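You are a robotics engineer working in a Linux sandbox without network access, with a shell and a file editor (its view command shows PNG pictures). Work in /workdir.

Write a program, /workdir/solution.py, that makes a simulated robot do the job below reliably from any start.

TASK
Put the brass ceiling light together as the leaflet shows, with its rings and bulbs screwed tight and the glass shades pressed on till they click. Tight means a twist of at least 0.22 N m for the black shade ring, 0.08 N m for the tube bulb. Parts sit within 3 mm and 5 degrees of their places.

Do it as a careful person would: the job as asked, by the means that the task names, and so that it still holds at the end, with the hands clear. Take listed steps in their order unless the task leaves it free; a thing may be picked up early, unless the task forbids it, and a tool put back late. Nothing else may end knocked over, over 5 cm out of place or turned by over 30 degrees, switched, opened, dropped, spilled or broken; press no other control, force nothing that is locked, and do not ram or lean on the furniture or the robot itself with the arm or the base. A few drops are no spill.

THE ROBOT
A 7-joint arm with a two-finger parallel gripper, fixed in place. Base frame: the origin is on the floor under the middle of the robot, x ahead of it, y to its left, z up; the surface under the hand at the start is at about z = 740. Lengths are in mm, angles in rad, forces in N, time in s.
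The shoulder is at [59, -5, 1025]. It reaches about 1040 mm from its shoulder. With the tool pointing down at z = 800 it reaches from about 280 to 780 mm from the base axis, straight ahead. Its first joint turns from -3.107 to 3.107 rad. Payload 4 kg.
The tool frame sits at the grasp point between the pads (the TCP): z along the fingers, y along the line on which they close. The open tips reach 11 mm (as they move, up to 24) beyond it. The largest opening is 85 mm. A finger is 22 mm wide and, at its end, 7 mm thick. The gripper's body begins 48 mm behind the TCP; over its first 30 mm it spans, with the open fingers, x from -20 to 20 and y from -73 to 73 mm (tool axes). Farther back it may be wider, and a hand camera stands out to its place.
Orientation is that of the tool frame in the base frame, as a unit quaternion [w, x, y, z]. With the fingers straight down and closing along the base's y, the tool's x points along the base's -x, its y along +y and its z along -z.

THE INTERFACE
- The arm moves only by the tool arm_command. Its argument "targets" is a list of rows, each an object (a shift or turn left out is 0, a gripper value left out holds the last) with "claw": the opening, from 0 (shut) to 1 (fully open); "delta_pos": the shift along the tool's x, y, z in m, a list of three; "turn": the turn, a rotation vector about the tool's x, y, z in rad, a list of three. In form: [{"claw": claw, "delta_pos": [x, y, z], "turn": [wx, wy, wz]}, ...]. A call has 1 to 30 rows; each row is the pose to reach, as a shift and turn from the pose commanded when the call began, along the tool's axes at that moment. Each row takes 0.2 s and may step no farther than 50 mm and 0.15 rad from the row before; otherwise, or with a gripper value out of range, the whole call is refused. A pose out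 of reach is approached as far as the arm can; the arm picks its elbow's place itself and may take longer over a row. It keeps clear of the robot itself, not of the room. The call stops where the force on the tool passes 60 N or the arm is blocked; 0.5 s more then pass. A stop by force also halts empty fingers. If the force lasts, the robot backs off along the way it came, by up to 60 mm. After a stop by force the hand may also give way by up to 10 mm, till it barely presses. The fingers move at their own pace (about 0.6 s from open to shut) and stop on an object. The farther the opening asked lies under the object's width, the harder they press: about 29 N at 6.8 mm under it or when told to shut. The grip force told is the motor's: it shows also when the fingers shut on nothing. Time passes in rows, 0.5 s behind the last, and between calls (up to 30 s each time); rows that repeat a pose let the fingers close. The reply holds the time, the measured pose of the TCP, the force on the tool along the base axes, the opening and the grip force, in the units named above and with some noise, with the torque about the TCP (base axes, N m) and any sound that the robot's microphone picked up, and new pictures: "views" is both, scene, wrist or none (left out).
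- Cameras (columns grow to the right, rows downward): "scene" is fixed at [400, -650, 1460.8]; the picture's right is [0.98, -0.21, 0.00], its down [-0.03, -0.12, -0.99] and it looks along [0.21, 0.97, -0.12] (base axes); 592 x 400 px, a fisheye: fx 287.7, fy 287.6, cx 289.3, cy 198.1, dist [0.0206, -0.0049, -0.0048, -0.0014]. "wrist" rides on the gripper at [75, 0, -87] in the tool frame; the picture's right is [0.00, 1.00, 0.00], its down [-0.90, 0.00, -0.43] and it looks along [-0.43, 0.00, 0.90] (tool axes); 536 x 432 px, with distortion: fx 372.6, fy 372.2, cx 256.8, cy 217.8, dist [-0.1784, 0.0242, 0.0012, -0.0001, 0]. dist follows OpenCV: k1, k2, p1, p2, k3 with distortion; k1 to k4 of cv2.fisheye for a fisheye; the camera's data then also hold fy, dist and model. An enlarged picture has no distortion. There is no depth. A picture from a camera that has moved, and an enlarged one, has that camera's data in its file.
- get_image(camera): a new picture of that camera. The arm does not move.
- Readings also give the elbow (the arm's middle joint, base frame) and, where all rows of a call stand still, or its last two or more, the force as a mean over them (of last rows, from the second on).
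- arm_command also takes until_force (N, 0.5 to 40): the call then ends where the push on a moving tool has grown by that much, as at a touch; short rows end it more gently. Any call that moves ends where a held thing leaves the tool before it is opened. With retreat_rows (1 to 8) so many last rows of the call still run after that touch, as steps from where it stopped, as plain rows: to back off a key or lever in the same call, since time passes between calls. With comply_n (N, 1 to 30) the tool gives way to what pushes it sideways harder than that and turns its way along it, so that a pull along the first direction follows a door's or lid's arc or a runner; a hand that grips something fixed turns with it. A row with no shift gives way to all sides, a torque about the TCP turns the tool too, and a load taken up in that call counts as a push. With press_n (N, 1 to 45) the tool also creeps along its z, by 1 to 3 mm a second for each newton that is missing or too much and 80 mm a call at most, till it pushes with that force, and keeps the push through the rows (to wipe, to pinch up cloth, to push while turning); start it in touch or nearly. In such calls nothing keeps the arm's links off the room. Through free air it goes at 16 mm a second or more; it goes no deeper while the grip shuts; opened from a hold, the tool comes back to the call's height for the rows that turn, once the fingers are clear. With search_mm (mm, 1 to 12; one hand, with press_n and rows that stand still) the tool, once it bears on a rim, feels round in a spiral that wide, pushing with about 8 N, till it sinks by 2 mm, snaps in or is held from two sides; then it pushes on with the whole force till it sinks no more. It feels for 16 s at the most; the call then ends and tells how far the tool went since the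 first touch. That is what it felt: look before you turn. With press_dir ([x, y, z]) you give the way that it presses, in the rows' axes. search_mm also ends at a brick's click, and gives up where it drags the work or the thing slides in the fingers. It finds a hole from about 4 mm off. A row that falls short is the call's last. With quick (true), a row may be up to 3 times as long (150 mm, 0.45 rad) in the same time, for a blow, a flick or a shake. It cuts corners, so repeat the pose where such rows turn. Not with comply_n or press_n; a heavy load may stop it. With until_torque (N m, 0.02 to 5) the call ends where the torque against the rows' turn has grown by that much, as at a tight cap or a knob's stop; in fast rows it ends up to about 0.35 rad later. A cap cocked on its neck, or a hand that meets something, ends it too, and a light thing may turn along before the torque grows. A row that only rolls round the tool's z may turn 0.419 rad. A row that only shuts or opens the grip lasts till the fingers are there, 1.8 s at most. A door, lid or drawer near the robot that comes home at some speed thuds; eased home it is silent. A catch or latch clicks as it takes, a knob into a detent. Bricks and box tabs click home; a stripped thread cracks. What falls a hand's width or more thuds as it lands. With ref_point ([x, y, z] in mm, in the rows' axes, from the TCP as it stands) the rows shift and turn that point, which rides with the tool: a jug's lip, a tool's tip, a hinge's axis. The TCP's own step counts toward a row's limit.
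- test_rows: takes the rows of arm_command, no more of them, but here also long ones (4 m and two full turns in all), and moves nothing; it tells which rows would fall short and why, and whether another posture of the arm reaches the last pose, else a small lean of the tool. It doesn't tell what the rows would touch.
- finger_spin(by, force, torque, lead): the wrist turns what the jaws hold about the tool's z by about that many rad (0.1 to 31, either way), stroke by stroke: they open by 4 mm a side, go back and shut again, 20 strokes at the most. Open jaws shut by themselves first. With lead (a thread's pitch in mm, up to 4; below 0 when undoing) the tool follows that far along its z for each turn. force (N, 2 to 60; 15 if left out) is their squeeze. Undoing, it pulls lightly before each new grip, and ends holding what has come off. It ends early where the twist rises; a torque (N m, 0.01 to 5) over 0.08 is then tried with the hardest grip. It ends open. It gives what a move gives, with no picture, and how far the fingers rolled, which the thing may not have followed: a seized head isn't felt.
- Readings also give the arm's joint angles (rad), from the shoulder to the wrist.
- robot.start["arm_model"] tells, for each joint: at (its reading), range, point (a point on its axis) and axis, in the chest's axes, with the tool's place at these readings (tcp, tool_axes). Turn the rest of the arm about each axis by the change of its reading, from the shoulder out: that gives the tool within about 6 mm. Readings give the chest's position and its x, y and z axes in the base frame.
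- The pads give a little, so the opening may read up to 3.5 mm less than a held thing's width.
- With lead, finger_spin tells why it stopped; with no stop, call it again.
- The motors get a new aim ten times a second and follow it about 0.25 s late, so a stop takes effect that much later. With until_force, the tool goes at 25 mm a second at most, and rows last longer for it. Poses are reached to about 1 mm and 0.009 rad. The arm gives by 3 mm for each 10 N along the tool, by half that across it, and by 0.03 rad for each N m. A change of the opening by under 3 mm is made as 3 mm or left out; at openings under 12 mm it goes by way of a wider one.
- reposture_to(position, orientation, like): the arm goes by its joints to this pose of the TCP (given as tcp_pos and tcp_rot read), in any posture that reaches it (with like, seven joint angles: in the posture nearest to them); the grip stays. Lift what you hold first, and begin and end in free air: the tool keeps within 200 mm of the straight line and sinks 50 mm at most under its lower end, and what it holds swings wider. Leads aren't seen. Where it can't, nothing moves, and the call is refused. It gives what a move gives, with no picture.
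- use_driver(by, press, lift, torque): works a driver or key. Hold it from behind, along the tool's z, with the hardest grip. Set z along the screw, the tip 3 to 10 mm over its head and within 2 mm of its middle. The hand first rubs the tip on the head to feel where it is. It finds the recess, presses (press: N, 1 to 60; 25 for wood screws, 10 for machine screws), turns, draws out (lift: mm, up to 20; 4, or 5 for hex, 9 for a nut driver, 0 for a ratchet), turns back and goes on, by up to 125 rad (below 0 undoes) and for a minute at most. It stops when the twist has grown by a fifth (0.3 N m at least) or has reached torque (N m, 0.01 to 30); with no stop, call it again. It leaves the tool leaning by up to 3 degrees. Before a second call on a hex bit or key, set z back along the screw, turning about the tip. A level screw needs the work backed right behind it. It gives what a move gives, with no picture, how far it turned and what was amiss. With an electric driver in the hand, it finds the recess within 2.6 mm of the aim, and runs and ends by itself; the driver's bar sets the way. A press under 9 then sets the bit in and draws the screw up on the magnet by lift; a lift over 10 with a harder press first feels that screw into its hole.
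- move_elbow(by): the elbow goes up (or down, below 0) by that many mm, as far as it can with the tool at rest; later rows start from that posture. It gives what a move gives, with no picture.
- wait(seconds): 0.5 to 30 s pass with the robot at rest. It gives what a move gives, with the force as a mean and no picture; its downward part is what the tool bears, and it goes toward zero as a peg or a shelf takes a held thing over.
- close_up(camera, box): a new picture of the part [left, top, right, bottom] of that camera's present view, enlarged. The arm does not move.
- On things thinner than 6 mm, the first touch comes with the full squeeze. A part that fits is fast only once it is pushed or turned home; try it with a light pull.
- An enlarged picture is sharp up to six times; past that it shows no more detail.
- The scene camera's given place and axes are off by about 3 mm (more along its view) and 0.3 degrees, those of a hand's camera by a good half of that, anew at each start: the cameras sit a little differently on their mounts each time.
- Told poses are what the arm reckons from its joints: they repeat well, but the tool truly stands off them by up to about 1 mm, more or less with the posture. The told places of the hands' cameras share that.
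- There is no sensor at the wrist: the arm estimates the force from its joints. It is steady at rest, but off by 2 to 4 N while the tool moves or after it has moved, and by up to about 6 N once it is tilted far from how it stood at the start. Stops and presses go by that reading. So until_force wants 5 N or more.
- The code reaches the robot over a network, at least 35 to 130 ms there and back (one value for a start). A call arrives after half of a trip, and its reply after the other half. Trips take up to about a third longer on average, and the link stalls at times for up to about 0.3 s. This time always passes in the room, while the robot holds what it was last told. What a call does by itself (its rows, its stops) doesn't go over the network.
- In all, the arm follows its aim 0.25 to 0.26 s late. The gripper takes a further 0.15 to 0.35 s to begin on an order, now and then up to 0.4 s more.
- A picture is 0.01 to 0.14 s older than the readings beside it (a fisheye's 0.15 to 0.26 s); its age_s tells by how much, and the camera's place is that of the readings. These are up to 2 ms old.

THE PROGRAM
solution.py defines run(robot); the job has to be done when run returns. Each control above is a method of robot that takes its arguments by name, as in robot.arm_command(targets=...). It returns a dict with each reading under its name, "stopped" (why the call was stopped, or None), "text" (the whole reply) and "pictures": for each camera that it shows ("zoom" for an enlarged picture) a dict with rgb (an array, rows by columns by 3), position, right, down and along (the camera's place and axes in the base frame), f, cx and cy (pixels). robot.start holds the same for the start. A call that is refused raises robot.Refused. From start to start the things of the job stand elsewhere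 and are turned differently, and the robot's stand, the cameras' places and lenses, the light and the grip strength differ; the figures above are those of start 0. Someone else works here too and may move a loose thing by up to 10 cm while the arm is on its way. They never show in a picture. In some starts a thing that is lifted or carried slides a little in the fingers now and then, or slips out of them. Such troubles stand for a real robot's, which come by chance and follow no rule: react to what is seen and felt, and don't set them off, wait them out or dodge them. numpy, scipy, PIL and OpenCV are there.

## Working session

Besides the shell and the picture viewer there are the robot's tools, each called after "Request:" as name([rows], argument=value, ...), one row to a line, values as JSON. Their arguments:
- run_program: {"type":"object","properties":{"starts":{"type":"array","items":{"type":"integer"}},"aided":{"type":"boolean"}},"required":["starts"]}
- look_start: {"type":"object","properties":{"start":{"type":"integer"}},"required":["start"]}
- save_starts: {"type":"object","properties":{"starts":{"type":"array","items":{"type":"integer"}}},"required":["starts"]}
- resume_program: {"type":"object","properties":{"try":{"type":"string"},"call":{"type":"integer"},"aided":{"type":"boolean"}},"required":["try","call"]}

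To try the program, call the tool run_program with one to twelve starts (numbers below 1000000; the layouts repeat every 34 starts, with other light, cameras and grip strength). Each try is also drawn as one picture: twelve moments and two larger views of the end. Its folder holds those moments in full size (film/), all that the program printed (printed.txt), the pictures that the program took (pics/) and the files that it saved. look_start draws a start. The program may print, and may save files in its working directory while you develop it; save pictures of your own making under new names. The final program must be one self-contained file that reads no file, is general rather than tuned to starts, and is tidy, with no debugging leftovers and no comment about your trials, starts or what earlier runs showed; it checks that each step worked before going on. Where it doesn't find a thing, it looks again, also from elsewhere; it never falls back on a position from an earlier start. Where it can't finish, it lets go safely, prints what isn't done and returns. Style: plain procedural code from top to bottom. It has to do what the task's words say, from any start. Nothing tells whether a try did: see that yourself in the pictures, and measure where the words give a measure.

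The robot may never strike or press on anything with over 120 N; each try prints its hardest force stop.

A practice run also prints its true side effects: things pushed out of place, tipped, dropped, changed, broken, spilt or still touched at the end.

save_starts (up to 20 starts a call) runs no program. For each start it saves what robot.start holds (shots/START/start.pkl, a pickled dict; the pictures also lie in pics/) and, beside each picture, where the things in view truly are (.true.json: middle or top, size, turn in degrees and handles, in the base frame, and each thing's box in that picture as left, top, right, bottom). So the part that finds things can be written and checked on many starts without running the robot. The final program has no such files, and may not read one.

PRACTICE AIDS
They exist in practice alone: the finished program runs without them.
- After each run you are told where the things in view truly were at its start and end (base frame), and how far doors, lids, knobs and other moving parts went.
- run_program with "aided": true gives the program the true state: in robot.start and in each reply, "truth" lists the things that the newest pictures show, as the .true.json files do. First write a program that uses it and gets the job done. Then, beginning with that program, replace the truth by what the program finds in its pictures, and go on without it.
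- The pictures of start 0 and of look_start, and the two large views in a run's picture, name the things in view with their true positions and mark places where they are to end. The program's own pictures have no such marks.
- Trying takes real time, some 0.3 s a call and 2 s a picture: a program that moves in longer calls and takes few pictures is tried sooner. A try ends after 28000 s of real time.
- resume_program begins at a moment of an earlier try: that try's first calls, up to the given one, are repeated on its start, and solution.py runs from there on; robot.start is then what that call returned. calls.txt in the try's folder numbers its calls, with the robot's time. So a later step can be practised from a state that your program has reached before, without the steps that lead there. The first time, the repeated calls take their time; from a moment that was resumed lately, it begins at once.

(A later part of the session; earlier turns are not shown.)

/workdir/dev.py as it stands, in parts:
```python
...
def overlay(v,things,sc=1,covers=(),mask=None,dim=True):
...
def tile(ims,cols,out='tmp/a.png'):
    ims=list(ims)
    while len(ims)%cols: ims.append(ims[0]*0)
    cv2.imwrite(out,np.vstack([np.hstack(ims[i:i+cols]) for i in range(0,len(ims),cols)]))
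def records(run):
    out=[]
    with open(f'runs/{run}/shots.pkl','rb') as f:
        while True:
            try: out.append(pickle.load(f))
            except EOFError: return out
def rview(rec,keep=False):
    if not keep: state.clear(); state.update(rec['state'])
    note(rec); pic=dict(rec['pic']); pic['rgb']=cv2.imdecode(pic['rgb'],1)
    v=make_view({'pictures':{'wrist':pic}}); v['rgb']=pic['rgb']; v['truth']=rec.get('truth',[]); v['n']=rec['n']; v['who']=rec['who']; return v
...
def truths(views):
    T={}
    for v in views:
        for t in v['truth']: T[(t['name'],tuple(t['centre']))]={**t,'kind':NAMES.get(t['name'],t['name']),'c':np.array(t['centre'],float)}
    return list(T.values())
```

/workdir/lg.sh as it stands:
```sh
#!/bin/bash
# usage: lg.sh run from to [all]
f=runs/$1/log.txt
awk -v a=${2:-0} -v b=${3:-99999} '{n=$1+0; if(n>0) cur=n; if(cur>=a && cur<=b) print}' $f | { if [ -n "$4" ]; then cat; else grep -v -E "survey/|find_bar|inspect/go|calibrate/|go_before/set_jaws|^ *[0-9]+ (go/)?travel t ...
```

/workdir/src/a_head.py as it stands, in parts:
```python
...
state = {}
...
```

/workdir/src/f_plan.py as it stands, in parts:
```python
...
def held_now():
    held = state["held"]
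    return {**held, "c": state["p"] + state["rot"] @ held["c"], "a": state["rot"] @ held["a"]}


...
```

```bash
cd /workdir; ./lg.sh 020_start2 165 | grep -v REFUSED | head -90; grep -c REFUSED runs/020*/log.txt
```

```text
 166 pick/move t=379 p=[527.3, 410.6, 762.7] F=[-1.4, 0.1, -0.7] w=62.0 uf8 
 167 pick/set_jaws t=380 p=[527.3, 410.7, 763.1] F=[-1.3, 0.5, -0.5] w=41.1 
 168 pick/move t=382 p=[526.2, 411.0, 842.7] F=[-0.2, -0.1, -1.3] w=41.1 
 172 put_on/measure_held/look t=387 p=[587.5, 68.3, 862.6] F=[0.6, 0.5, -0.1] w=41.1 
held fit 0.65 {'ring', 'c': ([-2.57, 0. , 19.1 ]), 'a': ([ 0.01, 0. , -1. ])} {'ring', 'c': ([-0.33, -0. , 17.41]), 'a': ([-0., 0., -1.])}
 173 put_on/move t=388 p=[586.5, 68.5, 862.1] F=[0.5, 0.6, -0.4] w=41.1 
 174 put_on/move t=389 p=[587.5, 68.2, 862.5] F=[0.5, 0.9, -1.0] w=41.1 
 175 put_on/move t=392 p=[586.2, 68.5, 836.0] F=[-2.3, 1.7, -1.2] w=40.7 uf7 TOUCH r11
underside ring 73.4 (0, 0)
 176 put_on/move t=392 p=[587.7, 68.4, 840.9] F=[-0.2, 0.7, -1.3] w=40.7 
 177 put_on/move t=393 p=[589.1, 69.6, 841.0] F=[-0.3, -0.1, -0.7] w=40.7 
 178 put_on/move t=395 p=[588.8, 69.5, 839.4] F=[0.2, -0.1, -1.4] w=40.7 uf7 TOUCH r4
underside ring 76.8 (2.5, 0)
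 179 put_on/move t=395 p=[589.1, 69.6, 843.2] F=[0.2, -1.6, -2.3] w=40.7 
 180 put_on/move t=396 p=[584.7, 67.4, 843.3] F=[0.9, 0.7, -0.9] w=40.7 
 181 put_on/move t=398 p=[584.9, 68.1, 825.3] F=[-2.7, 1.4, 1.0] w=40.7 uf7 TOUCH r8
underside ring 62.7 (-2.5, 0)
 182 put_on/let_go/set_jaws t=400 p=[585.8, 66.5, 825.3] F=[0.2, 0.9, -0.1] w=60.1 
 183 put_on/let_go/withdraw/move t=401 p=[585.6, 66.4, 885.3] F=[0.4, 0.6, -2.0] w=59.6 
 184 screw/reach_around/set_jaws t=402 p=[585.8, 66.5, 885.8] F=[0.5, 1.0, -0.9] w=65.6 
 186 screw/reach_around/move t=413 p=[586.9, 68.7, 825.9] F=[0.6, 0.3, 1.6] w=65.6 uf8 
 187 screw t=478 p=[586.3, 69.1, 821.5] F=[0.8, 0.0, -1.8] w=60.7 {'by': 31, 'force': 20, 'torque': 0.3, 'lead': 3.0} ['mean force: [0.26, 0.02, -1.25]', 'fingers rolled: 16.057', 'strokes: 
 188 screw t=505 p=[585.6, 68.5, 820.4] F=[-0.7, 0.4, -1.0] w=60.7 {'by': 31, 'force': 20, 'torque': 0.3, 'lead': 3.0} STOP the twist at the wrist rose to the torque asked for ['mean force: 
 189 screw/set_jaws t=506 p=[585.6, 68.5, 820.4] F=[-0.6, 0.3, -0.8] w=66.0 
 190 screw/move t=507 p=[587.4, 68.5, 891.2] F=[0.0, 1.4, -1.8] w=66.0 
 192 measure_seat/inspect/look t=511 p=[541.8, 73.6, 941.0] F=[1.4, 0.4, -0.4] w=66.0 
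seat ring 54.1 0.77
 195 pick/look t=516 p=[487.5, 77.5, 863.6] F=[0.5, 0.6, -1.0] w=62.0 
 198 pick/move t=523 p=[486.6, 77.0, 762.4] F=[0.2, 1.3, 0.3] w=62.0 uf8 
 199 pick/set_jaws t=524 p=[486.6, 77.0, 762.8] F=[0.2, 1.2, 0.7] w=40.7 
 200 pick/move t=526 p=[486.3, 77.0, 843.1] F=[-0.4, 0.6, -0.3] w=40.7 
 204 put_on/measure_held/look t=531 p=[588.9, -47.3, 862.2] F=[0.6, 1.5, -0.9] w=40.7 
held fit 0.68 {'ring', 'c': ([-0.7 , 0. , 17.85]), 'a': ([ 0.01, 0. , -1. ])} {'ring', 'c': ([ 0.13, -0. , 17.11]), 'a': ([ 0., 0., -1.])}
 205 put_on/move t=532 p=[588.9, -47.3, 862.1] F=[0.5, 1.5, -0.9] w=40.7 
 206 put_on/move t=532 p=[588.9, -47.3, 862.1] F=[0.7, 1.7, -0.5] w=40.7 
 207 put_on/move t=535 p=[587.7, -46.7, 837.8] F=[-2.6, 0.2, 1.0] w=40.7 uf7 TOUCH r11
underside ring 75.5 (0, 0)
 208 put_on/move t=536 p=[588.3, -46.6, 842.4] F=[1.0, 0.0, -0.1] w=40.7 
 209 put_on/move t=537 p=[590.9, -45.5, 842.0] F=[0.0, 0.3, -0.9] w=40.7 
 210 put_on/move t=538 p=[591.3, -45.5, 840.6] F=[0.3, -0.8, 0.5] w=40.7 uf7 TOUCH r3
underside ring 78.3 (2.5, 0)
 211 put_on/move t=539 p=[590.8, -45.4, 844.3] F=[0.2, 0.3, -0.8] w=40.7 
 212 put_on/move t=540 p=[587.4, -49.1, 845.2] F=[1.0, -0.3, 0.0] w=40.7 
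 213 put_on/move t=542 p=[586.3, -46.8, 825.5] F=[0.0, 2.2, -1.1] w=40.7 uf7 TOUCH r8
underside ring 63.2 (-2.5, 0)
 214 put_on/let_go/set_jaws t=543 p=[586.9, -48.2, 827.2] F=[-0.1, 0.9, -0.4] w=60.1 
 215 put_on/let_go/withdraw/move t=544 p=[586.6, -47.6, 888.0] F=[0.5, 0.3, -1.1] w=60.1 
 216 screw/reach_around/set_jaws t=545 p=[586.8, -47.7, 886.5] F=[0.4, 0.2, -0.3] w=66.0 
 218 screw/reach_around/move t=557 p=[588.8, -46.9, 828.3] F=[-0.1, 0.3, 0.2] w=66.0 uf8 
 219 screw t=622 p=[586.6, -46.8, 821.6] F=[0.4, 0.9, -0.5] w=62.0 {'by': 31, 'force': 20, 'torque': 0.3, 'lead': 3.0} ['mean force: [-0.22, 0.69, -0.27]', 'fingers rolled: 16.057', 'strokes
 220 screw t=649 p=[585.8, -47.4, 820.7] F=[0.2, 1.0, 0.3] w=62.7 {'by': 31, 'force': 20, 'torque': 0.3, 'lead': 3.0} STOP the twist at the wrist rose to the torque asked for ['mean force: [
 221 screw/set_jaws t=650 p=[585.8, -47.4, 820.7] F=[0.1, 0.8, 0.4] w=66.9 
 222 screw/move t=652 p=[588.5, -47.2, 892.3] F=[0.8, 0.0, -1.3] w=66.9 
 224 measure_seat/inspect/look t=655 p=[548.8, -37.5, 942.6] F=[-0.4, 0.5, 0.5] w=66.9 
seat ring 53.9 0.77
 228 pick/look t=662 p=[689.6, 73.2, 863.3] F=[0.2, -0.2, -1.2] w=62.7 
 231 pick/move t=668 p=[688.8, 73.2, 762.5] F=[-0.2, -0.2, 0.8] w=62.7 uf8 
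 232 pick/set_jaws t=670 p=[688.7, 73.3, 762.8] F=[-0.1, -0.5, 0.5] w=42.0 
 233 pick/move t=672 p=[689.1, 72.8, 843.3] F=[0.1, 0.0, -0.6] w=42.0 
 237 put_on/measure_held/look t=677 p=[585.4, 182.0, 862.1] F=[0.6, -0.5, -0.4] w=41.1 
held fit 0.62 {'ring', 'c': ([ 0.14, -0. , 17.24]), 'a': ([-0., 0., -1.])} {'ring', 'c': ([ 0.18, -0. , 17.11]), 'a': ([ 0., 0., -1.])}
 238 put_on/move t=678 p=[585.4, 182.0, 862.1] F=[0.4, -0.7, -0.4] w=41.1 
 239 put_on/move t=678 p=[585.3, 182.3, 862.1] F=[0.4, 0.2, -0.1] w=41.1 
 240 put_on/move t=682 p=[585.6, 182.9, 825.3] F=[0.6, -0.5, 0.4] w=41.1 uf7 TOUCH r15
underside ring 63.0 (0, 0)
 241 put_on/let_go/set_jaws t=683 p=[585.6, 182.9, 825.3] F=[0.6, -0.7, 0.2] w=60.5 
 242 put_on/let_go/withdraw/move t=684 p=[585.9, 182.2, 886.1] F=[0.6, -0.4, -0.8] w=60.5 
 243 screw/reach_around/set_jaws t=685 p=[585.2, 182.6, 884.9] F=[1.2, -1.2, -0.9] w=66.4 
 245 screw/reach_around/move t=697 p=[584.3, 182.3, 826.8] F=[-0.1, 0.1, 0.8] w=66.4 uf8 
 246 screw t=761 p=[585.2, 182.5, 820.4] F=[0.2, 0.5, -1.7] w=61.2 {'by': 31, 'force': 20, 'torque': 0.3, 'lead': 3.0} ['mean force: [0.27, 0.55, -1.52]', 'fingers rolled: 15.882', 'strokes:
 247 screw t=789 p=[585.2, 182.4, 819.5] F=[-0.6, 0.3, -0.9] w=60.7 {'by': 31, 'force': 20, 'torque': 0.3, 'lead': 3.0} STOP the twist at the wrist rose to the torque asked for ['mean force:
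 248 screw/set_jaws t=790 p=[585.2, 182.4, 819.5] F=[-0.7, 0.4, -1.1] w=66.0 
 249 screw/move t=792 p=[585.1, 182.2, 892.5] F=[1.0, 1.0, -1.3] w=66.0 
 251 measure_seat/inspect/look t=795 p=[544.8, 174.9, 942.8] F=[0.9, 0.6, -0.2] w=66.0 
seat ring 54.7 0.77
 254 pick/look t=800 p=[380.5, 272.1, 864.2] F=[1.4, 0.7, -0.4] w=44.9 
 257 pick/move t=807 p=[387.1, 289.7, 765.7] F=[0.6, 1.4, 0.0] w=44.9 uf8 
 258 pick/set_jaws t=809 p=[387.0, 289.6, 765.8] F=[1.5, 0.9, 0.0] w=0.0 
 259 pick/set_jaws t=810 p=[387.0, 289.6, 766.1] F=[1.0, 1.5, -0.5] w=45.5 
 260 pick/move t=812 p=[381.2, 274.7, 864.8] F=[1.2, 0.4, -0.8] w=45.1 
 290 pick/look t=886 p=[436.1, 249.6, 864.4] F=[0.5, 0.7, 0.2] w=45.1 
 293 pick/move t=893 p=[451.0, 260.9, 765.6] F=[1.7, -0.7, -0.9] w=45.1 uf8 
 294 pick/set_jaws t=895 p=[451.8, 260.5, 766.0] F=[2.0, -0.3, -0.9] w=24.9 
 295 pick/move t=897 p=[450.8, 260.1, 845.4] F=[-0.1, 1.1, -0.9] w=24.9 
 300 put_on/measure_held/look t=906 p=[576.4, 78.5, 893.9] F=[-1.9, 0.4, 1.8] w=24.9 
held fit 0.51 {'bulb', 'c': ([-0.1 , -0. , 28.52]), 'a': ([-0.95, -0. , -0.31])} {'bulb', 'c': ([10.11, -0. , 16.85]), 'a': ([-0.98, -0. , -0.18])}
 301 put_on/move t=907 p=[568.3, 87.1, 890.8] F=[-0.9, 0.2, 0.1] w=24.9 
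 302 put_on/move t=908 p=[568.4, 87.1, 890.7] F=[-1.5, 0.9, 0.5] w=24.9 
 303 put_on/move t=910 p=[567.9, 88.1, 865.5] F=[-1.1, 1.8, 2.2] w=24.9 uf7 TOUCH r11
underside bulb 75.6 (0, 0)
runs/020_start0/log.txt:0
runs/020_start19/log.txt:27
runs/020_start2/log.txt:0
runs/020_start30/log.txt:0
```

```bash
cd /workdir; ./lg.sh 020_start30 160 | head -80
```

```text
 160 put_on/let_go/set_jaws t=349 p=[586.9, -83.6, 841.1] F=[-1.8, -0.3, 1.8] w=60.0 
 161 put_on/let_go/withdraw/move t=350 p=[582.8, -76.8, 901.0] F=[-3.9, 0.3, 0.1] w=60.0 
 162 screw/reach_around/set_jaws t=351 p=[582.8, -76.9, 900.9] F=[-3.9, 0.4, 0.1] w=66.0 
 164 screw/reach_around/move t=358 p=[585.0, -79.6, 825.0] F=[-3.1, -1.0, 0.8] w=66.0 uf8 
 165 screw t=373 p=[584.9, -78.7, 833.5] F=[-1.7, 1.3, 0.6] w=42.3 {'by': 31, 'force': 20, 'torque': 0.3, 'lead': 3.0} STOP the twist at the wrist rose to the torque asked for ['mean force: 
 166 screw/set_jaws t=374 p=[584.9, -78.7, 833.5] F=[-1.7, 1.2, 0.4] w=66.0 
 167 screw/move t=376 p=[585.6, -80.2, 890.5] F=[-0.3, 0.2, -1.6] w=66.3 
 169 measure_seat/inspect/look t=378 p=[599.4, -82.3, 946.7] F=[-1.9, 1.6, 0.2] w=66.3 
seat ring 58.7 0.51
 170 screw/reach_around/set_jaws t=380 p=[599.4, -82.3, 946.6] F=[-1.9, 1.6, 0.4] w=66.3 
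 172 screw/reach_around/move t=388 p=[586.1, -81.3, 819.7] F=[-2.5, 0.9, 0.3] w=66.0 uf8 
 173 screw t=456 p=[588.0, -80.7, 822.0] F=[-1.8, 0.0, 1.4] w=63.6 {'by': 31, 'force': 20, 'torque': 0.3, 'lead': 3.0} ['mean force: [-1.74, 0.17, 1.61]', 'fingers rolled: 17.628', 'strokes:
 174 screw t=516 p=[587.3, -80.1, 822.7] F=[-1.2, -0.1, -0.2] w=61.5 {'by': 31, 'force': 20, 'torque': 0.3, 'lead': 3.0} ['mean force: [-0.7, 0.04, -0.11]', 'fingers rolled: 12.566', 'stroke
 175 screw t=576 p=[588.0, -80.1, 823.2] F=[-2.8, 1.9, 0.8] w=61.5 {'by': 31, 'force': 20, 'torque': 0.3, 'lead': 3.0} ['mean force: [-2.76, 1.73, 0.94]', 'fingers rolled: 12.566', 'strokes:
 176 screw t=636 p=[587.0, -79.8, 824.6] F=[-2.5, 0.1, 1.1] w=61.5 {'by': 31, 'force': 20, 'torque': 0.3, 'lead': 3.0} ['mean force: [-2.41, 0.29, 1.22]', 'fingers rolled: 12.566', 'strokes:
 177 screw/set_jaws t=637 p=[587.0, -79.8, 824.6] F=[-2.4, 0.3, 1.0] w=66.3 
 178 screw/move t=639 p=[585.7, -81.5, 885.7] F=[-1.6, 0.8, -0.5] w=66.3 
 181 measure_seat/inspect/look t=644 p=[546.9, -69.4, 941.6] F=[-1.8, 1.1, 0.1] w=66.3 
seat ring 54.0 0.56
 182 screw/reach_around/set_jaws t=645 p=[546.9, -69.4, 941.5] F=[-1.8, 1.0, 0.2] w=66.3 
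 184 screw/reach_around/move t=656 p=[588.0, -80.5, 815.8] F=[-3.1, -0.1, 1.4] w=66.3 uf8 
 185 screw t=721 p=[587.6, -78.2, 816.8] F=[-1.3, 0.1, 1.3] w=61.5 {'by': 31, 'force': 20, 'torque': 0.3, 'lead': 3.0} ['mean force: [-1.35, 0.16, 1.3]', 'fingers rolled: 16.057', 'strokes: 
 186 screw t=780 p=[587.8, -78.1, 817.3] F=[-2.6, 0.7, 0.3] w=60.9 {'by': 31, 'force': 20, 'torque': 0.3, 'lead': 3.0} STOP the twist at the wrist rose to the torque asked for ['mean force: 
 187 screw/set_jaws t=781 p=[587.8, -78.1, 817.3] F=[-2.7, 0.6, 0.3] w=65.7 
 188 screw/move t=782 p=[587.8, -80.4, 881.0] F=[-1.4, 2.3, 0.3] w=65.7 
 190 measure_seat/inspect/look t=786 p=[548.4, -68.6, 941.7] F=[-3.3, 1.6, 1.5] w=65.7 
seat ring 55.3 0.73
 193 pick/look t=790 p=[350.9, -157.1, 861.6] F=[-1.3, 0.4, -1.4] w=61.5 
 196 pick/move t=797 p=[351.0, -157.6, 761.7] F=[-0.5, 1.6, 1.0] w=61.5 uf8 
 197 pick/set_jaws t=799 p=[351.0, -157.7, 762.0] F=[-0.6, 1.9, 1.1] w=41.7 
 198 pick/move t=800 p=[350.9, -158.0, 842.3] F=[-1.6, 0.3, -1.2] w=41.7 
 200 put_on/measure_held/look t=804 p=[550.5, 30.0, 861.4] F=[-2.6, -1.2, 1.7] w=41.7 
held fit 0.68 {'ring', 'c': ([-0.46, -0. , 18.26]), 'a': ([ 0.03, 0. , -1. ])} {'ring', 'c': ([-0.11, -0. , 17.41]), 'a': ([ 0.01, 0. , -1. ])}
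 201 put_on/move t=804 p=[551.7, 29.8, 861.6] F=[-2.8, -0.3, 0.6] w=41.7 
 202 put_on/move t=805 p=[550.6, 30.4, 861.4] F=[-2.3, 0.5, 0.9] w=41.7 
 203 put_on/move t=809 p=[549.7, 29.9, 824.1] F=[-2.6, 0.0, 1.4] w=41.1 uf7 TOUCH r15
underside ring 62.6 (0, 0)
 204 put_on/let_go/set_jaws t=810 p=[549.9, 29.8, 824.0] F=[-1.1, 0.5, 0.4] w=60.0 
 205 put_on/let_go/withdraw/move t=811 p=[551.3, 29.7, 884.5] F=[-2.6, 0.8, 1.0] w=60.0 
 206 screw/reach_around/set_jaws t=812 p=[551.4, 29.9, 884.5] F=[-2.7, 0.4, 1.2] w=66.0 
 208 screw/reach_around/move t=824 p=[550.3, 30.8, 824.9] F=[-1.4, 1.6, 2.3] w=66.0 uf8 
 209 screw t=891 p=[550.1, 30.4, 820.0] F=[-1.9, 0.7, 0.0] w=60.9 {'by': 31, 'force': 20, 'torque': 0.3, 'lead': 3.0} ['mean force: [-1.61, 0.77, 0.44]', 'fingers rolled: 16.232', 'strokes: 
 210 screw t=917 p=[551.5, 31.2, 818.7] F=[-1.7, 0.8, 0.7] w=60.9 {'by': 31, 'force': 20, 'torque': 0.3, 'lead': 3.0} STOP the twist at the wrist rose to the torque asked for ['mean force: [
 211 screw/set_jaws t=918 p=[551.4, 31.2, 818.7] F=[-1.8, 0.9, 0.7] w=65.7 
 212 screw/move t=920 p=[550.9, 30.1, 891.0] F=[-1.6, 0.4, -1.0] w=65.7 
 214 measure_seat/inspect/look t=924 p=[510.3, 33.4, 941.1] F=[-2.1, 0.3, -0.4] w=65.7 
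seat ring 56.1 0.73
 219 pick/look t=931 p=[540.7, -322.3, 861.9] F=[-1.9, 0.2, 1.1] w=61.5 
 222 pick/move t=938 p=[539.9, -321.6, 761.4] F=[-3.0, 0.5, -0.2] w=61.5 uf8 
 223 pick/set_jaws t=940 p=[539.9, -321.6, 761.7] F=[-2.9, 0.6, -0.4] w=41.7 
 224 pick/move t=942 p=[539.4, -322.1, 842.6] F=[-2.8, 0.9, 0.1] w=41.7 
 228 put_on/measure_held/look t=947 p=[622.9, -188.2, 861.1] F=[-1.5, 0.3, 1.4] w=41.7 
held fit 0.66 {'ring', 'c': ([-0.89, 0. , 18.75]), 'a': ([ 0.02, 0. , -1. ])} {'ring', 'c': ([ 0.15, -0. , 17.11]), 'a': ([ 0., 0., -1.])}
 229 put_on/move t=948 p=[624.1, -188.7, 861.1] F=[-1.5, 1.0, 1.6] w=41.7 
 230 put_on/move t=949 p=[622.9, -188.4, 861.1] F=[-1.3, 1.2, 2.0] w=41.7 
 231 put_on/move t=953 p=[623.7, -187.4, 824.3] F=[-3.1, 1.3, 3.5] w=40.8 uf7 TOUCH r15
underside ring 63.1 (0, 0)
 232 put_on/let_go/set_jaws t=954 p=[623.7, -187.4, 824.3] F=[-2.8, 1.2, 2.6] w=60.0 
 233 put_on/let_go/withdraw/move t=955 p=[623.5, -187.6, 884.2] F=[-0.8, 0.9, 0.6] w=60.0 
 234 screw/reach_around/set_jaws t=956 p=[623.6, -187.6, 884.0] F=[-1.4, 0.7, 1.4] w=66.0 
 236 screw/reach_around/move t=966 p=[623.3, -188.2, 825.4] F=[-0.6, 1.8, 1.7] w=66.0 uf8 
 237 screw t=1031 p=[624.1, -187.3, 821.5] F=[-2.3, 1.7, 0.8] w=61.2 {'by': 31, 'force': 20, 'torque': 0.3, 'lead': 3.0} ['mean force: [-2.32, 1.8, 0.68]', 'fingers rolled: 15.882', 'strokes
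 238 screw t=1058 p=[624.0, -187.3, 820.8] F=[-2.3, 1.4, -0.6] w=60.9 {'by': 31, 'force': 20, 'torque': 0.3, 'lead': 3.0} STOP the twist at the wrist rose to the torque asked for ['mean forc
 239 screw/set_jaws t=1059 p=[624.0, -187.3, 820.8] F=[-2.3, 1.3, -0.6] w=66.0 
 240 screw/move t=1060 p=[623.2, -188.5, 891.2] F=[-2.4, 2.2, 0.5] w=66.0 
 242 measure_seat/inspect/look t=1064 p=[587.0, -169.8, 941.8] F=[-3.1, 0.3, -0.1] w=66.0 
seat ring 54.2 0.73
 246 pick/look t=1074 p=[537.7, 352.1, 859.9] F=[-1.3, 1.1, 1.5] w=44.7 
 249 pick/move t=1081 p=[539.1, 315.5, 765.1] F=[-4.3, 2.0, 2.8] w=44.7 uf8 
 250 pick/set_jaws t=1083 p=[539.1, 315.8, 765.5] F=[-4.0, 2.1, 2.8] w=25.2 
 251 pick/move t=1084 p=[540.1, 315.6, 845.5] F=[-3.7, 2.9, -1.5] w=25.2 
 256 put_on/measure_held/look t=1095 p=[582.3, -93.1, 896.5] F=[-0.3, -0.4, -4.8] w=24.9 
held fit 0.51 {'bulb', 'c': ([ 3.54, -0. , 24.7 ]), 'a': ([-0.9 , -0.01, -0.43])} {'bulb', 'c': ([10.44, -0. , 20.2 ]), 'a': ([-0.94, -0.01, -0.34])}
 257 put_on/move t=1096 p=[579.9, -98.2, 894.2] F=[0.0, -0.6, -2.2] w=24.9 
 258 put_on/move t=1096 p=[581.4, -97.3, 893.6] F=[0.3, -0.6, -2.9] w=24.9 
 259 put_on/move t=1099 p=[580.2, -98.5, 876.5] F=[-1.3, -1.4, -2.6] w=24.9 uf7 TOUCH r9
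underside bulb 82.7 (0, 0)
 260 put_on/move t=1100 p=[580.3, -98.4, 881.0] F=[-1.1, -1.2, -2.5] w=24.9 
 261 put_on/move t=1100 p=[581.9, -95.5, 880.6] F=[-1.4, -1.8, -2.1] w=24.9 
 262 put_on/move t=1102 p=[581.5, -95.7, 876.5] F=[-0.6, -0.4, -1.6] w=24.9 uf7 TOUCH r5
```

```bash
cd /workdir; cat > tmp/h1.py <<'EOF'
exec(open('dev.py').read())
first=True
for s in (0,2,19,30):
    for r in records(f'020_start{s}'):
        if 'measure_held' in r['who'] and r['state']['held']:
            v=rview(r); h=state['held']
            T=[t for t in truths([v]) if t['kind']==h['kind']]
            if not T: print(s,r['n'],'no truth'); continue
            t=min(T,key=lambda t:np.linalg.norm(t['c']-state['p']))
            if first: print(t); first=False
            c=state['rot'].T@(t['c']-state['p'])
            print(s,r['n'],h['kind'],'believed',h['c'],h['a'],'true c',c,'tilt',t.get('tilt'),'bel.tilt',round(math.degrees(math.acos(held_now()['a'][2])),1),'w',state['width'])
EOF
python3 tmp/h1.py
```

```text
Traceback (most recent call last):
  File "/workdir/tmp/h1.py", line 6, in <module>
    v=rview(r); h=state['held']
  File "<string>", line 39, in rview
  File "all_src", line 230, in note
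KeyError: 'text'
```

```bash
cd /workdir; sed -i "s/    note(rec); pic=dict/    note({**rec,'text':''}); pic=dict/" dev.py; python3 tmp/h1.py
```

```text
{'name': 'brass shade gallery', 'centre': [605.0, -96.0, 847.0], 'size': [58.0, 58.0, 15.0], 'yaw': -88.0, 'tilt': 0, 'foot_top_z': [839.0, 855.0], 'kind': 'gallery', 'c': array([605., -96., 847.])}
0 46 gallery believed [ 0.73  0.   13.71] [ 0.  0. -1.] true c [ 0.05 -0.31 13.1 ] tilt 0 bel.tilt 0.2 w 56.9
0 65 gallery believed [-0.13 -0.   13.4 ] [ 0.    0.01 -1.  ] true c [-1.1   0.14 12.6 ] tilt 0 bel.tilt 0.0 w 57.7
2 46 gallery believed [ 0.18  0.   13.8 ] [-0. -0. -1.] true c [-1.19  0.56 13.  ] tilt 0 bel.tilt 0.1 w 57.6
2 65 gallery believed [-0.08 -0.   13.51] [-0. -0. -1.] true c [-0.95 -0.47 13.  ] tilt 0 bel.tilt 0.2 w 56.1
2 153 gallery believed [ 0.92 -0.   13.5 ] [-0.01  0.   -1.  ] true c [-1.17 -0.29 12.91] tilt 1 bel.tilt 0.0 w 57.6
2 172 ring believed [-0.33 -0.   17.41] [-0.  0. -1.] true c [-0.81  0.15 16.6 ] tilt 0 bel.tilt 0.1 w 41.1
2 204 ring believed [ 0.13 -0.   17.11] [ 0.  0. -1.] true c [-0.33  0.14 16.2 ] tilt 0 bel.tilt 0.1 w 40.7
2 237 ring believed [ 0.18 -0.   17.11] [ 0.  0. -1.] true c [ 0.24  0.34 16.1 ] tilt 0 bel.tilt 0.2 w 41.1
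2 300 bulb believed [10.11 -0.   16.85] [-0.98 -0.   -0.18] true c [11.42 -0.91 15.16] tilt 0 bel.tilt 0.1 w 24.9
2 323 bulb believed [-0.1  -0.   28.52] [-0.95 -0.   -0.31] true c [11.37 -0.35 14.55] tilt 12 bel.tilt 0.1 w 24.9
2 369 bulb believed [10.9   0.   17.39] [-0.98 -0.   -0.18] true c [11.39 -1.08 15.79] tilt 0 bel.tilt 0.1 w 24.0
2 439 bulb believed [ 0.91  0.   27.72] [-0.96 -0.   -0.27] true c [10.75 -0.38 17.15] tilt 12 bel.tilt 0.0 w 24.0
2 475 bulb believed [ 0.44  0.   23.67] [-1.   -0.    0.01] true c [10.93 -0.06 18.11] tilt 6 bel.tilt 0.3 w 24.4
2 521 bulb believed [ 9.53 -0.   20.8 ] [-0.94  0.   -0.34] true c [ 9.37 -0.8  18.23] tilt 0 bel.tilt 0.2 w 24.4
2 599 bulb believed [-10.48  -0.    17.06] [ 0.99  0.   -0.17] true c [-12.11   0.73  14.83] tilt 0 bel.tilt 0.1 w 24.4
2 604 bulb believed [-15.32   0.    23.43] [ 1.    0.   -0.05] true c [-12.05  -0.15  15.34] tilt 7 bel.tilt 0.3 w 24.4
2 671 bulb believed [11.24  0.   16.98] [-0.98  0.   -0.18] true c [11.74 -0.17 15.63] tilt 1 bel.tilt 0.3 w 24.0
2 734 bulb believed [ 1.14  0.   26.8 ] [-0.97  0.   -0.24] true c [13.08 -0.15 16.47] tilt 14 bel.tilt 0.0 w 24.0
19 46 gallery believed [-0.36 -0.   14.29] [-0.  0. -1.] true c [-1.01 -0.07 13.11] tilt 0 bel.tilt 0.3 w 58.0
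19 65 gallery believed [-0.36 -0.   13.79] [ 0. -0. -1.] true c [-1.45 -0.32 12.49] tilt 0 bel.tilt 0.2 w 58.0
19 84 gallery believed [-0.74 -0.   13.78] [ 0.    0.01 -1.  ] true c [-0.78 -0.26 13.  ] tilt 0 bel.tilt 0.3 w 57.7
19 103 ring believed [ 0.36 -0.   17.59] [ 0.  0. -1.] true c [-0.26 -0.48 16.6 ] tilt 0 bel.tilt 0.1 w 42.0
19 129 ring believed [-0.67 -0.   17.79] [ 0.  0. -1.] true c [-1.33 -0.76 16.9 ] tilt 0 bel.tilt 0.1 w 42.0
19 153 ring believed [ 0.67  0.   17.19] [ 0. -0. -1.] true c [-0.24 -0.84 16.  ] tilt 0 bel.tilt 0.1 w 40.9
19 183 bulb believed [-11.21  -0.    12.95] [ 1. -0.  0.] true c [-11.48   0.01  10.67] tilt 0 bel.tilt 0.3 w 24.4
19 221 bulb believed [-10.86  -0.    20.36] [ 0.99  0.   -0.17] true c [-11.16  -0.01  18.54] tilt 2 bel.tilt 0.3 w 24.1
19 247 bulb believed [-8.58  0.   12.1 ] [0.77 0.   0.64] true c [-7.34  0.23 11.46] tilt 90 bel.tilt 90.2 w 24.9
19 268 bulb believed [-10.05  -0.    20.25] [ 0.94  0.   -0.34] true c [-11.7   -0.26  18.51] tilt 0 bel.tilt 0.3 w 24.9
19 422 bulb believed [-6.56 -0.    9.98] [ 0.93  0.   -0.37] true c [-14.22   0.13  47.76] tilt 46 bel.tilt 0.3 w 24.1
19 427 bulb believed [-14.8    0.    -1.59] [ 0.93  0.   -0.37] true c [-14.33   0.24  47.11] tilt 46 bel.tilt 0.2 w 24.1
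19 473 bulb believed [10.84  0.   16.51] [-0.98 -0.01 -0.17] true c [12.62  0.64 16.07] tilt 0 bel.tilt 0.1 w 24.1
30 47 gallery believed [ 0.15  0.   14.02] [ 0.  0. -1.] true c [-0.9  -0.67 12.1 ] tilt 0 bel.tilt 0.3 w 57.3
30 69 gallery believed [ 0.87 -0.   13.91] [-0. -0. -1.] true c [-1.05 -0.39 11.9 ] tilt 0 bel.tilt 0.2 w 56.4
30 128 gallery believed [-4.4   0.   17.43] [ 0.53 -0.   -0.85] true c [-4.43 -0.26 16.32] tilt 0 bel.tilt 0.3 w 57.6
30 156 ring believed [-0.16 -0.   17.22] [-0. -0. -1.] true c [-0.04 -0.75 15.3 ] tilt 0 bel.tilt 0.2 w 42.0
30 200 ring believed [-0.11 -0.   17.41] [ 0.01  0.   -1.  ] true c [-1.42 -0.78 15.39] tilt 0 bel.tilt 0.2 w 41.7
30 228 ring believed [ 0.15 -0.   17.11] [ 0.  0. -1.] true c [-0.85 -0.74 15.1 ] tilt 0 bel.tilt 0.2 w 41.7
30 256 bulb believed [10.44 -0.   20.2 ] [-0.94 -0.01 -0.34] true c [ 8.89  0.17 18.03] tilt 1 bel.tilt 0.1 w 24.9
```

```bash
cd /workdir; cat > tmp/h2.py <<'EOF'
exec(open('dev.py').read())
ims=[]
for s,ns in ((0,[46]),(2,[172,300,599]),(19,[183,221,247,268]),(30,[156])):
    for r in records(f'020_start{s}'):
        if r['n'] in ns:
            v=rview(r); h=held_now()
            ims.append(overlay(v,[h],dim=False))
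tile(ims,3)
EOF
python3 tmp/h2.py
```

```text
(no output)
```

View /workdir/tmp/a.png

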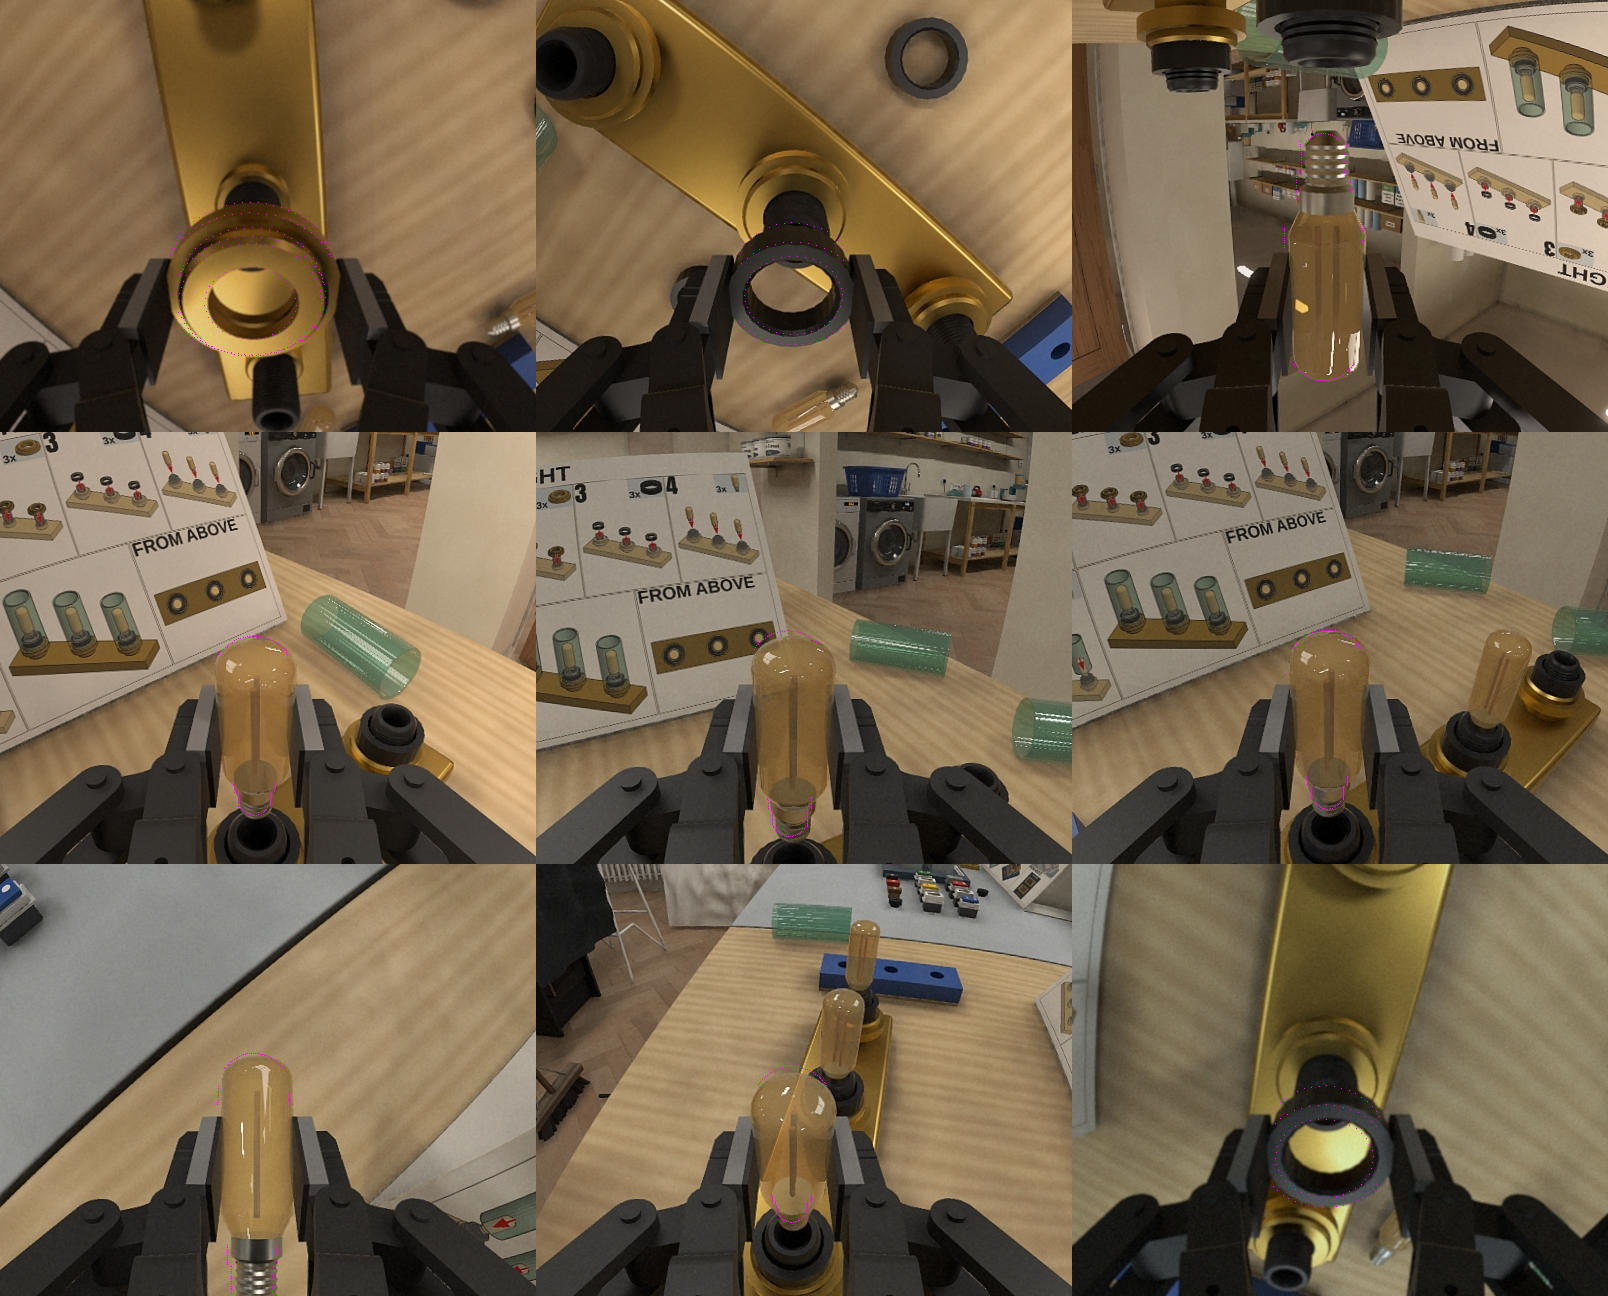

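```bash
cd /workdir; W=150 ./lg.sh 020_start19 303 351 all | head -52
```

```text
 303 put_on/move t=1030 p=[492.0, 86.4, 892.7] F=[-1.6, 0.2, -9.6] w=24.4 
 304 go/travel t=1038 p=[495.0, 196.6, 1166.9] F=[-2.0, -1.4, -19.2] w=24.1 
 305 survey/find_bar/inspect/look t=1040 p=[494.1, 196.3, 1169.4] F=[-2.2, -2.1, -21.7] w=24.1 
 306 go/travel t=1043 p=[381.6, 372.2, 1168.6] F=[-0.5, -2.2, -20.4] w=24.1 
 307 survey/find_bar/inspect/look t=1044 p=[381.3, 371.8, 1168.7] F=[0.3, -0.4, -20.2] w=24.1 
 308 go/travel t=1048 p=[531.9, -8.6, 1169.6] F=[-1.5, 0.1, -20.3] w=24.1 
 309 survey/find_bar/inspect/look t=1049 p=[532.3, -8.5, 1169.3] F=[-2.1, 0.5, -21.5] w=24.1 
 310 travel t=1053 p=[458.1, 290.5, 1170.1] F=[-1.4, -2.3, -21.1] w=24.1 
 311 travel t=1056 p=[208.2, 490.7, 1169.2] F=[-0.6, -2.4, -20.4] w=24.1 
 312 survey/find_bar/inspect/look t=1056 p=[208.6, 490.9, 1169.0] F=[-0.4, -0.4, -18.9] w=24.1 
 313 travel t=1061 p=[514.8, 197.3, 1169.2] F=[-1.9, -1.2, -21.3] w=24.1 
 314 travel t=1064 p=[488.2, -211.6, 1168.1] F=[-2.6, -2.1, -22.2] w=24.1 
 315 survey/find_bar/inspect/look t=1064 p=[488.1, -211.4, 1169.1] F=[-3.2, -0.9, -20.3] w=24.1 
 316 t=1069 p=[550.3, 49.4, 1170.9] F=[-0.9, -1.5, -21.4] w=24.1 
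 317 t=1071 p=[462.4, 312.8, 1171.0] F=[-1.8, -3.4, -20.4] w=24.1 
 318 t=1073 p=[240.0, 494.0, 1171.9] F=[-3.4, -2.4, -20.1] w=24.1 
 319 REFUSED reposture_to it found no way there; nothing moved
 320 t=1076 p=[96.9, 532.3, 1170.6] F=[-3.1, -0.2, -19.1] w=24.1 
 321 REFUSED reposture_to it found no way there; nothing moved
 322 t=1077 p=[19.3, 535.1, 1172.2] F=[-5.6, -3.0, -16.8] w=24.1 
 323 REFUSED reposture_to it found no way there; nothing moved
 324 go/travel REFUSED reposture_to it found no way there; nothing moved
 325 travel REFUSED reposture_to it found no way there; nothing moved
 326 t=1078 p=[2.5, 534.8, 1172.6] F=[1.1, 1.9, -19.2] w=24.1 
 327 REFUSED reposture_to it found no way there; nothing moved
 328 t=1080 p=[-6.9, 534.1, 1171.3] F=[-1.6, -2.7, -19.5] w=24.1 
 329 REFUSED reposture_to it found no way there; nothing moved
 330 REFUSED reposture_to it found no way there; nothing moved
 331 go/travel REFUSED reposture_to it found no way there; nothing moved
 332 travel REFUSED reposture_to it found no way there; nothing moved
 333 REFUSED reposture_to it found no way there; nothing moved
 334 t=1082 p=[-13.1, 533.7, 1170.4] F=[-1.5, -0.1, -19.8] w=24.1 
 335 REFUSED reposture_to it found no way there; nothing moved
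 336 t=1083 p=[-16.3, 533.3, 1170.8] F=[-0.9, -0.1, -21.0] w=24.1 
 337 REFUSED reposture_to it found no way there; nothing moved
 338 t=1086 p=[329.3, 454.8, 1171.4] F=[-3.0, 0.5, -19.5] w=24.1 
 339 t=1088 p=[545.4, 181.4, 1170.8] F=[-2.5, -0.6, -21.3] w=24.1 
 340 t=1092 p=[541.8, -160.0, 1170.3] F=[-0.9, -0.9, -21.3] w=24.1 
 341 t=1094 p=[329.7, -418.0, 1169.0] F=[-2.3, 0.6, -21.0] w=24.1 
 342 survey/find_bar/inspect/look t=1095 p=[330.4, -418.0, 1169.1] F=[-1.3, -2.2, -21.1] w=24.1 
 343 travel t=1099 p=[608.4, -162.0, 1175.4] F=[0.0, -2.2, -20.8] w=24.1 
 344 travel t=1102 p=[642.7, 257.2, 1169.7] F=[-1.2, -0.4, -20.3] w=24.1 
 345 survey/find_bar/inspect/look t=1103 p=[643.0, 257.0, 1169.6] F=[-0.2, -1.3, -19.8] w=24.1 
 346 go/travel t=1106 p=[494.0, 485.9, 1169.4] F=[-1.8, -2.3, -20.4] w=24.1 
 347 survey/find_bar/inspect/look t=1107 p=[493.8, 486.4, 1169.1] F=[-1.2, -1.4, -19.5] w=24.1 
 348 go/travel t=1112 p=[692.3, -11.0, 1169.4] F=[-1.4, -1.3, -20.5] w=24.1 
 349 survey/find_bar/inspect/look t=1113 p=[692.4, -11.7, 1169.3] F=[-1.0, -0.1, -20.9] w=24.1 
 350 travel t=1116 p=[592.1, 380.5, 1169.3] F=[-1.1, -0.4, -20.5] w=24.1 
 351 travel t=1119 p=[269.9, 656.4, 1055.2] F=[-2.9, -2.6, -16.0] w=24.1 STOP the arm was blocked; the commanded pose is now the measured one ['stops 
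```

```bash
cd /workdir; W=140 ./lg.sh 020_start2 84 156 | head -30; echo ....; W=150 ./lg.sh 020_start2 303 760 | grep -v "put_on/move" | cut -c1-110 | head -70
```

```text
 109 pick/look t=253 p=[495.3, 225.6, 860.2] F=[-0.5, 0.7, -1.3] w=78.3 
 112 pick/move t=260 p=[494.4, 225.3, 760.5] F=[0.2, 0.0, -0.3] w=78.3 uf8 
 113 pick/set_jaws t=262 p=[494.4, 225.4, 760.9] F=[0.2, -0.4, -0.7] w=57.6 
 114 pick/move t=263 p=[494.2, 225.1, 840.8] F=[0.7, 0.5, -1.2] w=57.6 
 115 travel t=265 p=[508.3, 231.9, 890.9] F=[0.9, -0.9, -3.1] w=40.7 STOP the held thing left the tool; the commanded pose is now the measur
 144 pick/look t=338 p=[512.6, 232.6, 860.5] F=[-0.5, -0.7, -1.1] w=78.1 
 147 pick/move t=345 p=[512.8, 232.5, 759.8] F=[-0.1, 0.2, -1.0] w=78.1 uf8 
 148 pick/set_jaws t=346 p=[512.8, 232.7, 760.2] F=[-0.1, 0.7, -0.2] w=57.6 
 149 pick/move t=348 p=[512.6, 232.1, 839.6] F=[0.3, -0.3, -3.1] w=57.6 
 153 put_on/measure_held/look t=352 p=[584.4, 184.8, 859.9] F=[0.4, 0.1, -1.1] w=57.6 
held fit 0.7 {'gallery', 'c': ([ 0.41, -0. , 13.25]), 'a': ([ 0.02, 0. , -1. ])} {'gallery', 'c': ([ 0.92, -0. , 13.5 ]), 'a': ([-0.01, 0. ,
 154 put_on/move t=353 p=[584.5, 184.8, 860.0] F=[0.6, 0.3, -1.2] w=57.6 
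 155 put_on/move t=354 p=[585.6, 184.1, 859.9] F=[1.6, 0.4, -1.3] w=57.6 
 156 put_on/move t=359 p=[584.6, 184.6, 799.8] F=[-0.3, -1.1, -1.8] w=57.6 uf7 TOUCH r23
underside gallery 40.1 (0, 0)
....
underside bulb 75.6 (0, 0)
underside bulb 75.5 (2.5, 0)
underside bulb 75.6 (-2.5, 0)
underside bulb 75.6 (0, 2.5)
underside bulb 75.7 (0, -2.5)
underside bulb 74.9 (5, 0)
 323 lay_down/measure_held/look t=931 p=[564.7, 91.2, 890.3] F=[-1.1, 2.1, 0.4] w=24.9 
held fit 0.55 {'bulb', 'c': ([ 2.88, 0. , 25.68]), 'a': ([-0.96, -0. , -0.28])} {'bulb', 'c': ([-0.1 , -0. , 2
 328 lay_down/move t=944 p=[438.1, 400.4, 769.4] F=[0.5, 1.1, 1.0] w=24.9 uf7 
 329 lay_down/let_go/set_jaws t=945 p=[438.0, 400.3, 769.4] F=[0.8, 1.3, 0.7] w=43.1 
 330 lay_down/let_go/withdraw/move t=946 p=[424.8, 389.3, 827.3] F=[0.7, 0.5, -1.0] w=43.1 
 359 pick/look t=1020 p=[425.0, 391.4, 864.1] F=[1.2, 0.1, -0.2] w=45.1 
 362 pick/move t=1026 p=[438.7, 401.9, 766.5] F=[2.2, 0.9, -1.5] w=45.1 uf8 
 363 pick/set_jaws t=1028 p=[438.3, 402.3, 766.4] F=[2.3, 0.5, -1.6] w=24.0 
 364 pick/move t=1030 p=[438.6, 402.3, 846.4] F=[0.2, 0.3, -1.4] w=24.0 
 369 put_on/measure_held/look t=1038 p=[578.2, 79.1, 895.0] F=[-1.7, 0.5, 1.9] w=24.0 
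held fit 0.49 {'bulb', 'c': ([ 0.91, 0. , 27.72]), 'a': ([-0.96, -0. , -0.27])} {'bulb', 'c': ([10.9 , 0. , 17
underside bulb 84.7 (0, 0)
underside bulb 86.3 (2.5, 0)
underside bulb 76.4 (-2.5, 0)
underside bulb 76.2 (0, 2.5)
underside bulb 76.1 (0, -2.5)
underside bulb 75.1 (5, 0)
 439 put_on/measure_held/look t=1169 p=[566.9, 46.9, 890.0] F=[3.4, 1.6, 0.4] w=24.0 
held fit 0.54 {'bulb', 'c': ([ 0.44, 0. , 23.67]), 'a': ([-1. , -0. , 0.01])} {'bulb', 'c': ([ 0.91, 0. , 27.7
underside bulb 82.4 (0, 0)
underside bulb 78.4 (2.5, 0)
underside bulb 84.1 (-2.5, 0)
underside bulb 83.0 (0, 2.5)
underside bulb 78.6 (0, -2.5)
underside bulb 79.1 (5, 0)
underside bulb 86.7 (-5, 0)
underside bulb 83.2 (3, 3)
underside bulb 87.8 (-3, 3)
underside bulb 81.9 (3, -3)
underside bulb 87.2 (-3, -3)
 475 lay_down/measure_held/look t=1207 p=[568.3, 45.0, 881.7] F=[2.9, 2.1, 0.0] w=24.4 
held fit 0.42 {'bulb', 'c': ([-9.73, 0. , 30.16]), 'a': ([-0.99, -0. , 0.13])} {'bulb', 'c': ([ 0.44, 0. , 23.
 480 lay_down/move t=1222 p=[655.8, -196.7, 774.7] F=[0.0, -0.3, 0.6] w=24.0 uf7 
 481 lay_down/let_go/set_jaws t=1223 p=[655.9, -196.5, 773.6] F=[0.7, -1.1, -0.9] w=42.9 
 482 lay_down/let_go/withdraw/move t=1224 p=[663.3, -199.5, 833.6] F=[0.6, -0.5, -0.5] w=42.9 
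 511 pick/look t=1299 p=[615.9, -177.7, 860.1] F=[0.6, 0.2, 0.1] w=45.1 
 514 pick/move t=1306 p=[647.5, -192.4, 767.3] F=[0.3, 0.0, -0.1] w=45.1 uf8 
 515 pick/set_jaws t=1308 p=[647.4, -192.3, 767.5] F=[0.2, 0.2, -0.3] w=24.9 
 516 pick/move t=1309 p=[647.0, -191.8, 847.3] F=[0.2, 1.1, 0.2] w=24.9 
 521 put_on/measure_held/look t=1318 p=[575.6, 79.2, 897.0] F=[-0.9, 0.7, 0.0] w=24.4 
held fit 0.57 {'bulb', 'c': ([ 6.94, -0. , 24.51]), 'a': ([-0.84, 0. , -0.54])} {'bulb', 'c': ([ 9.53, -0. , 2
underside bulb 76.8 (0, 0)
underside bulb 78.0 (2.5, 0)
underside bulb 75.5 (-2.5, 0)
underside bulb 77.2 (0, 2.5)
underside bulb 76.7 (0, -2.5)
underside bulb 77.1 (5, 0)
underside bulb 67.6 (-5, 0)
 543 put_on/let_go/set_jaws t=1344 p=[572.4, 82.9, 867.9] F=[-1.1, 0.4, 1.3] w=43.1 
 544 put_on/let_go/withdraw/move t=1345 p=[539.3, 121.0, 900.9] F=[0.3, 1.6, 0.7] w=43.1 
 545 screw/reach_around/set_jaws t=1346 p=[539.6, 120.9, 900.8] F=[0.0, 1.5, 0.8] w=49.3 
 550 screw/reach_around/move t=1356 p=[586.1, 66.3, 865.1] F=[-1.1, -0.4, 0.1] w=49.3 uf8 
 551 screw t=1359 p=[586.2, 66.4, 865.0] F=[-0.8, -0.7, 0.0] w=0.0 {'by': 31, 'force': 15, 'torque': 0.12, 'le
 552 screw/set_jaws t=1360 p=[586.2, 66.4, 865.0] F=[-0.9, -0.5, 0.3] w=49.5 
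 553 screw/move t=1362 p=[585.7, 66.2, 930.4] F=[1.9, 0.1, -0.3] w=49.5 
 555 measure_seat/inspect/look t=1368 p=[479.4, 46.3, 1028.2] F=[0.6, -0.8, 0.1] w=49.5 
seat bulb 61.8 0.3
 557 measure_seat/inspect/look t=1371 p=[514.2, 51.0, 1043.8] F=[0.4, 0.6, -0.4] w=49.5 
seat bulb 65.4 0.33
 559 measure_seat/inspect/look t=1374 p=[477.5, 46.6, 1026.3] F=[0.2, 1.0, 0.4] w=49.5 
seat bulb 67.3 0.26
 587 pick/look t=1450 p=[704.8, -31.0, 864.8] F=[0.3, -1.3, 0.2] w=45.1 
 590 pick/move t=1457 p=[687.2, -37.3, 765.9] F=[1.3, 0.6, -0.2] w=45.1 uf8 
 591 pick/set_jaws t=1458 p=[687.6, -37.0, 766.2] F=[-0.1, 0.1, -1.0] w=24.4 
```

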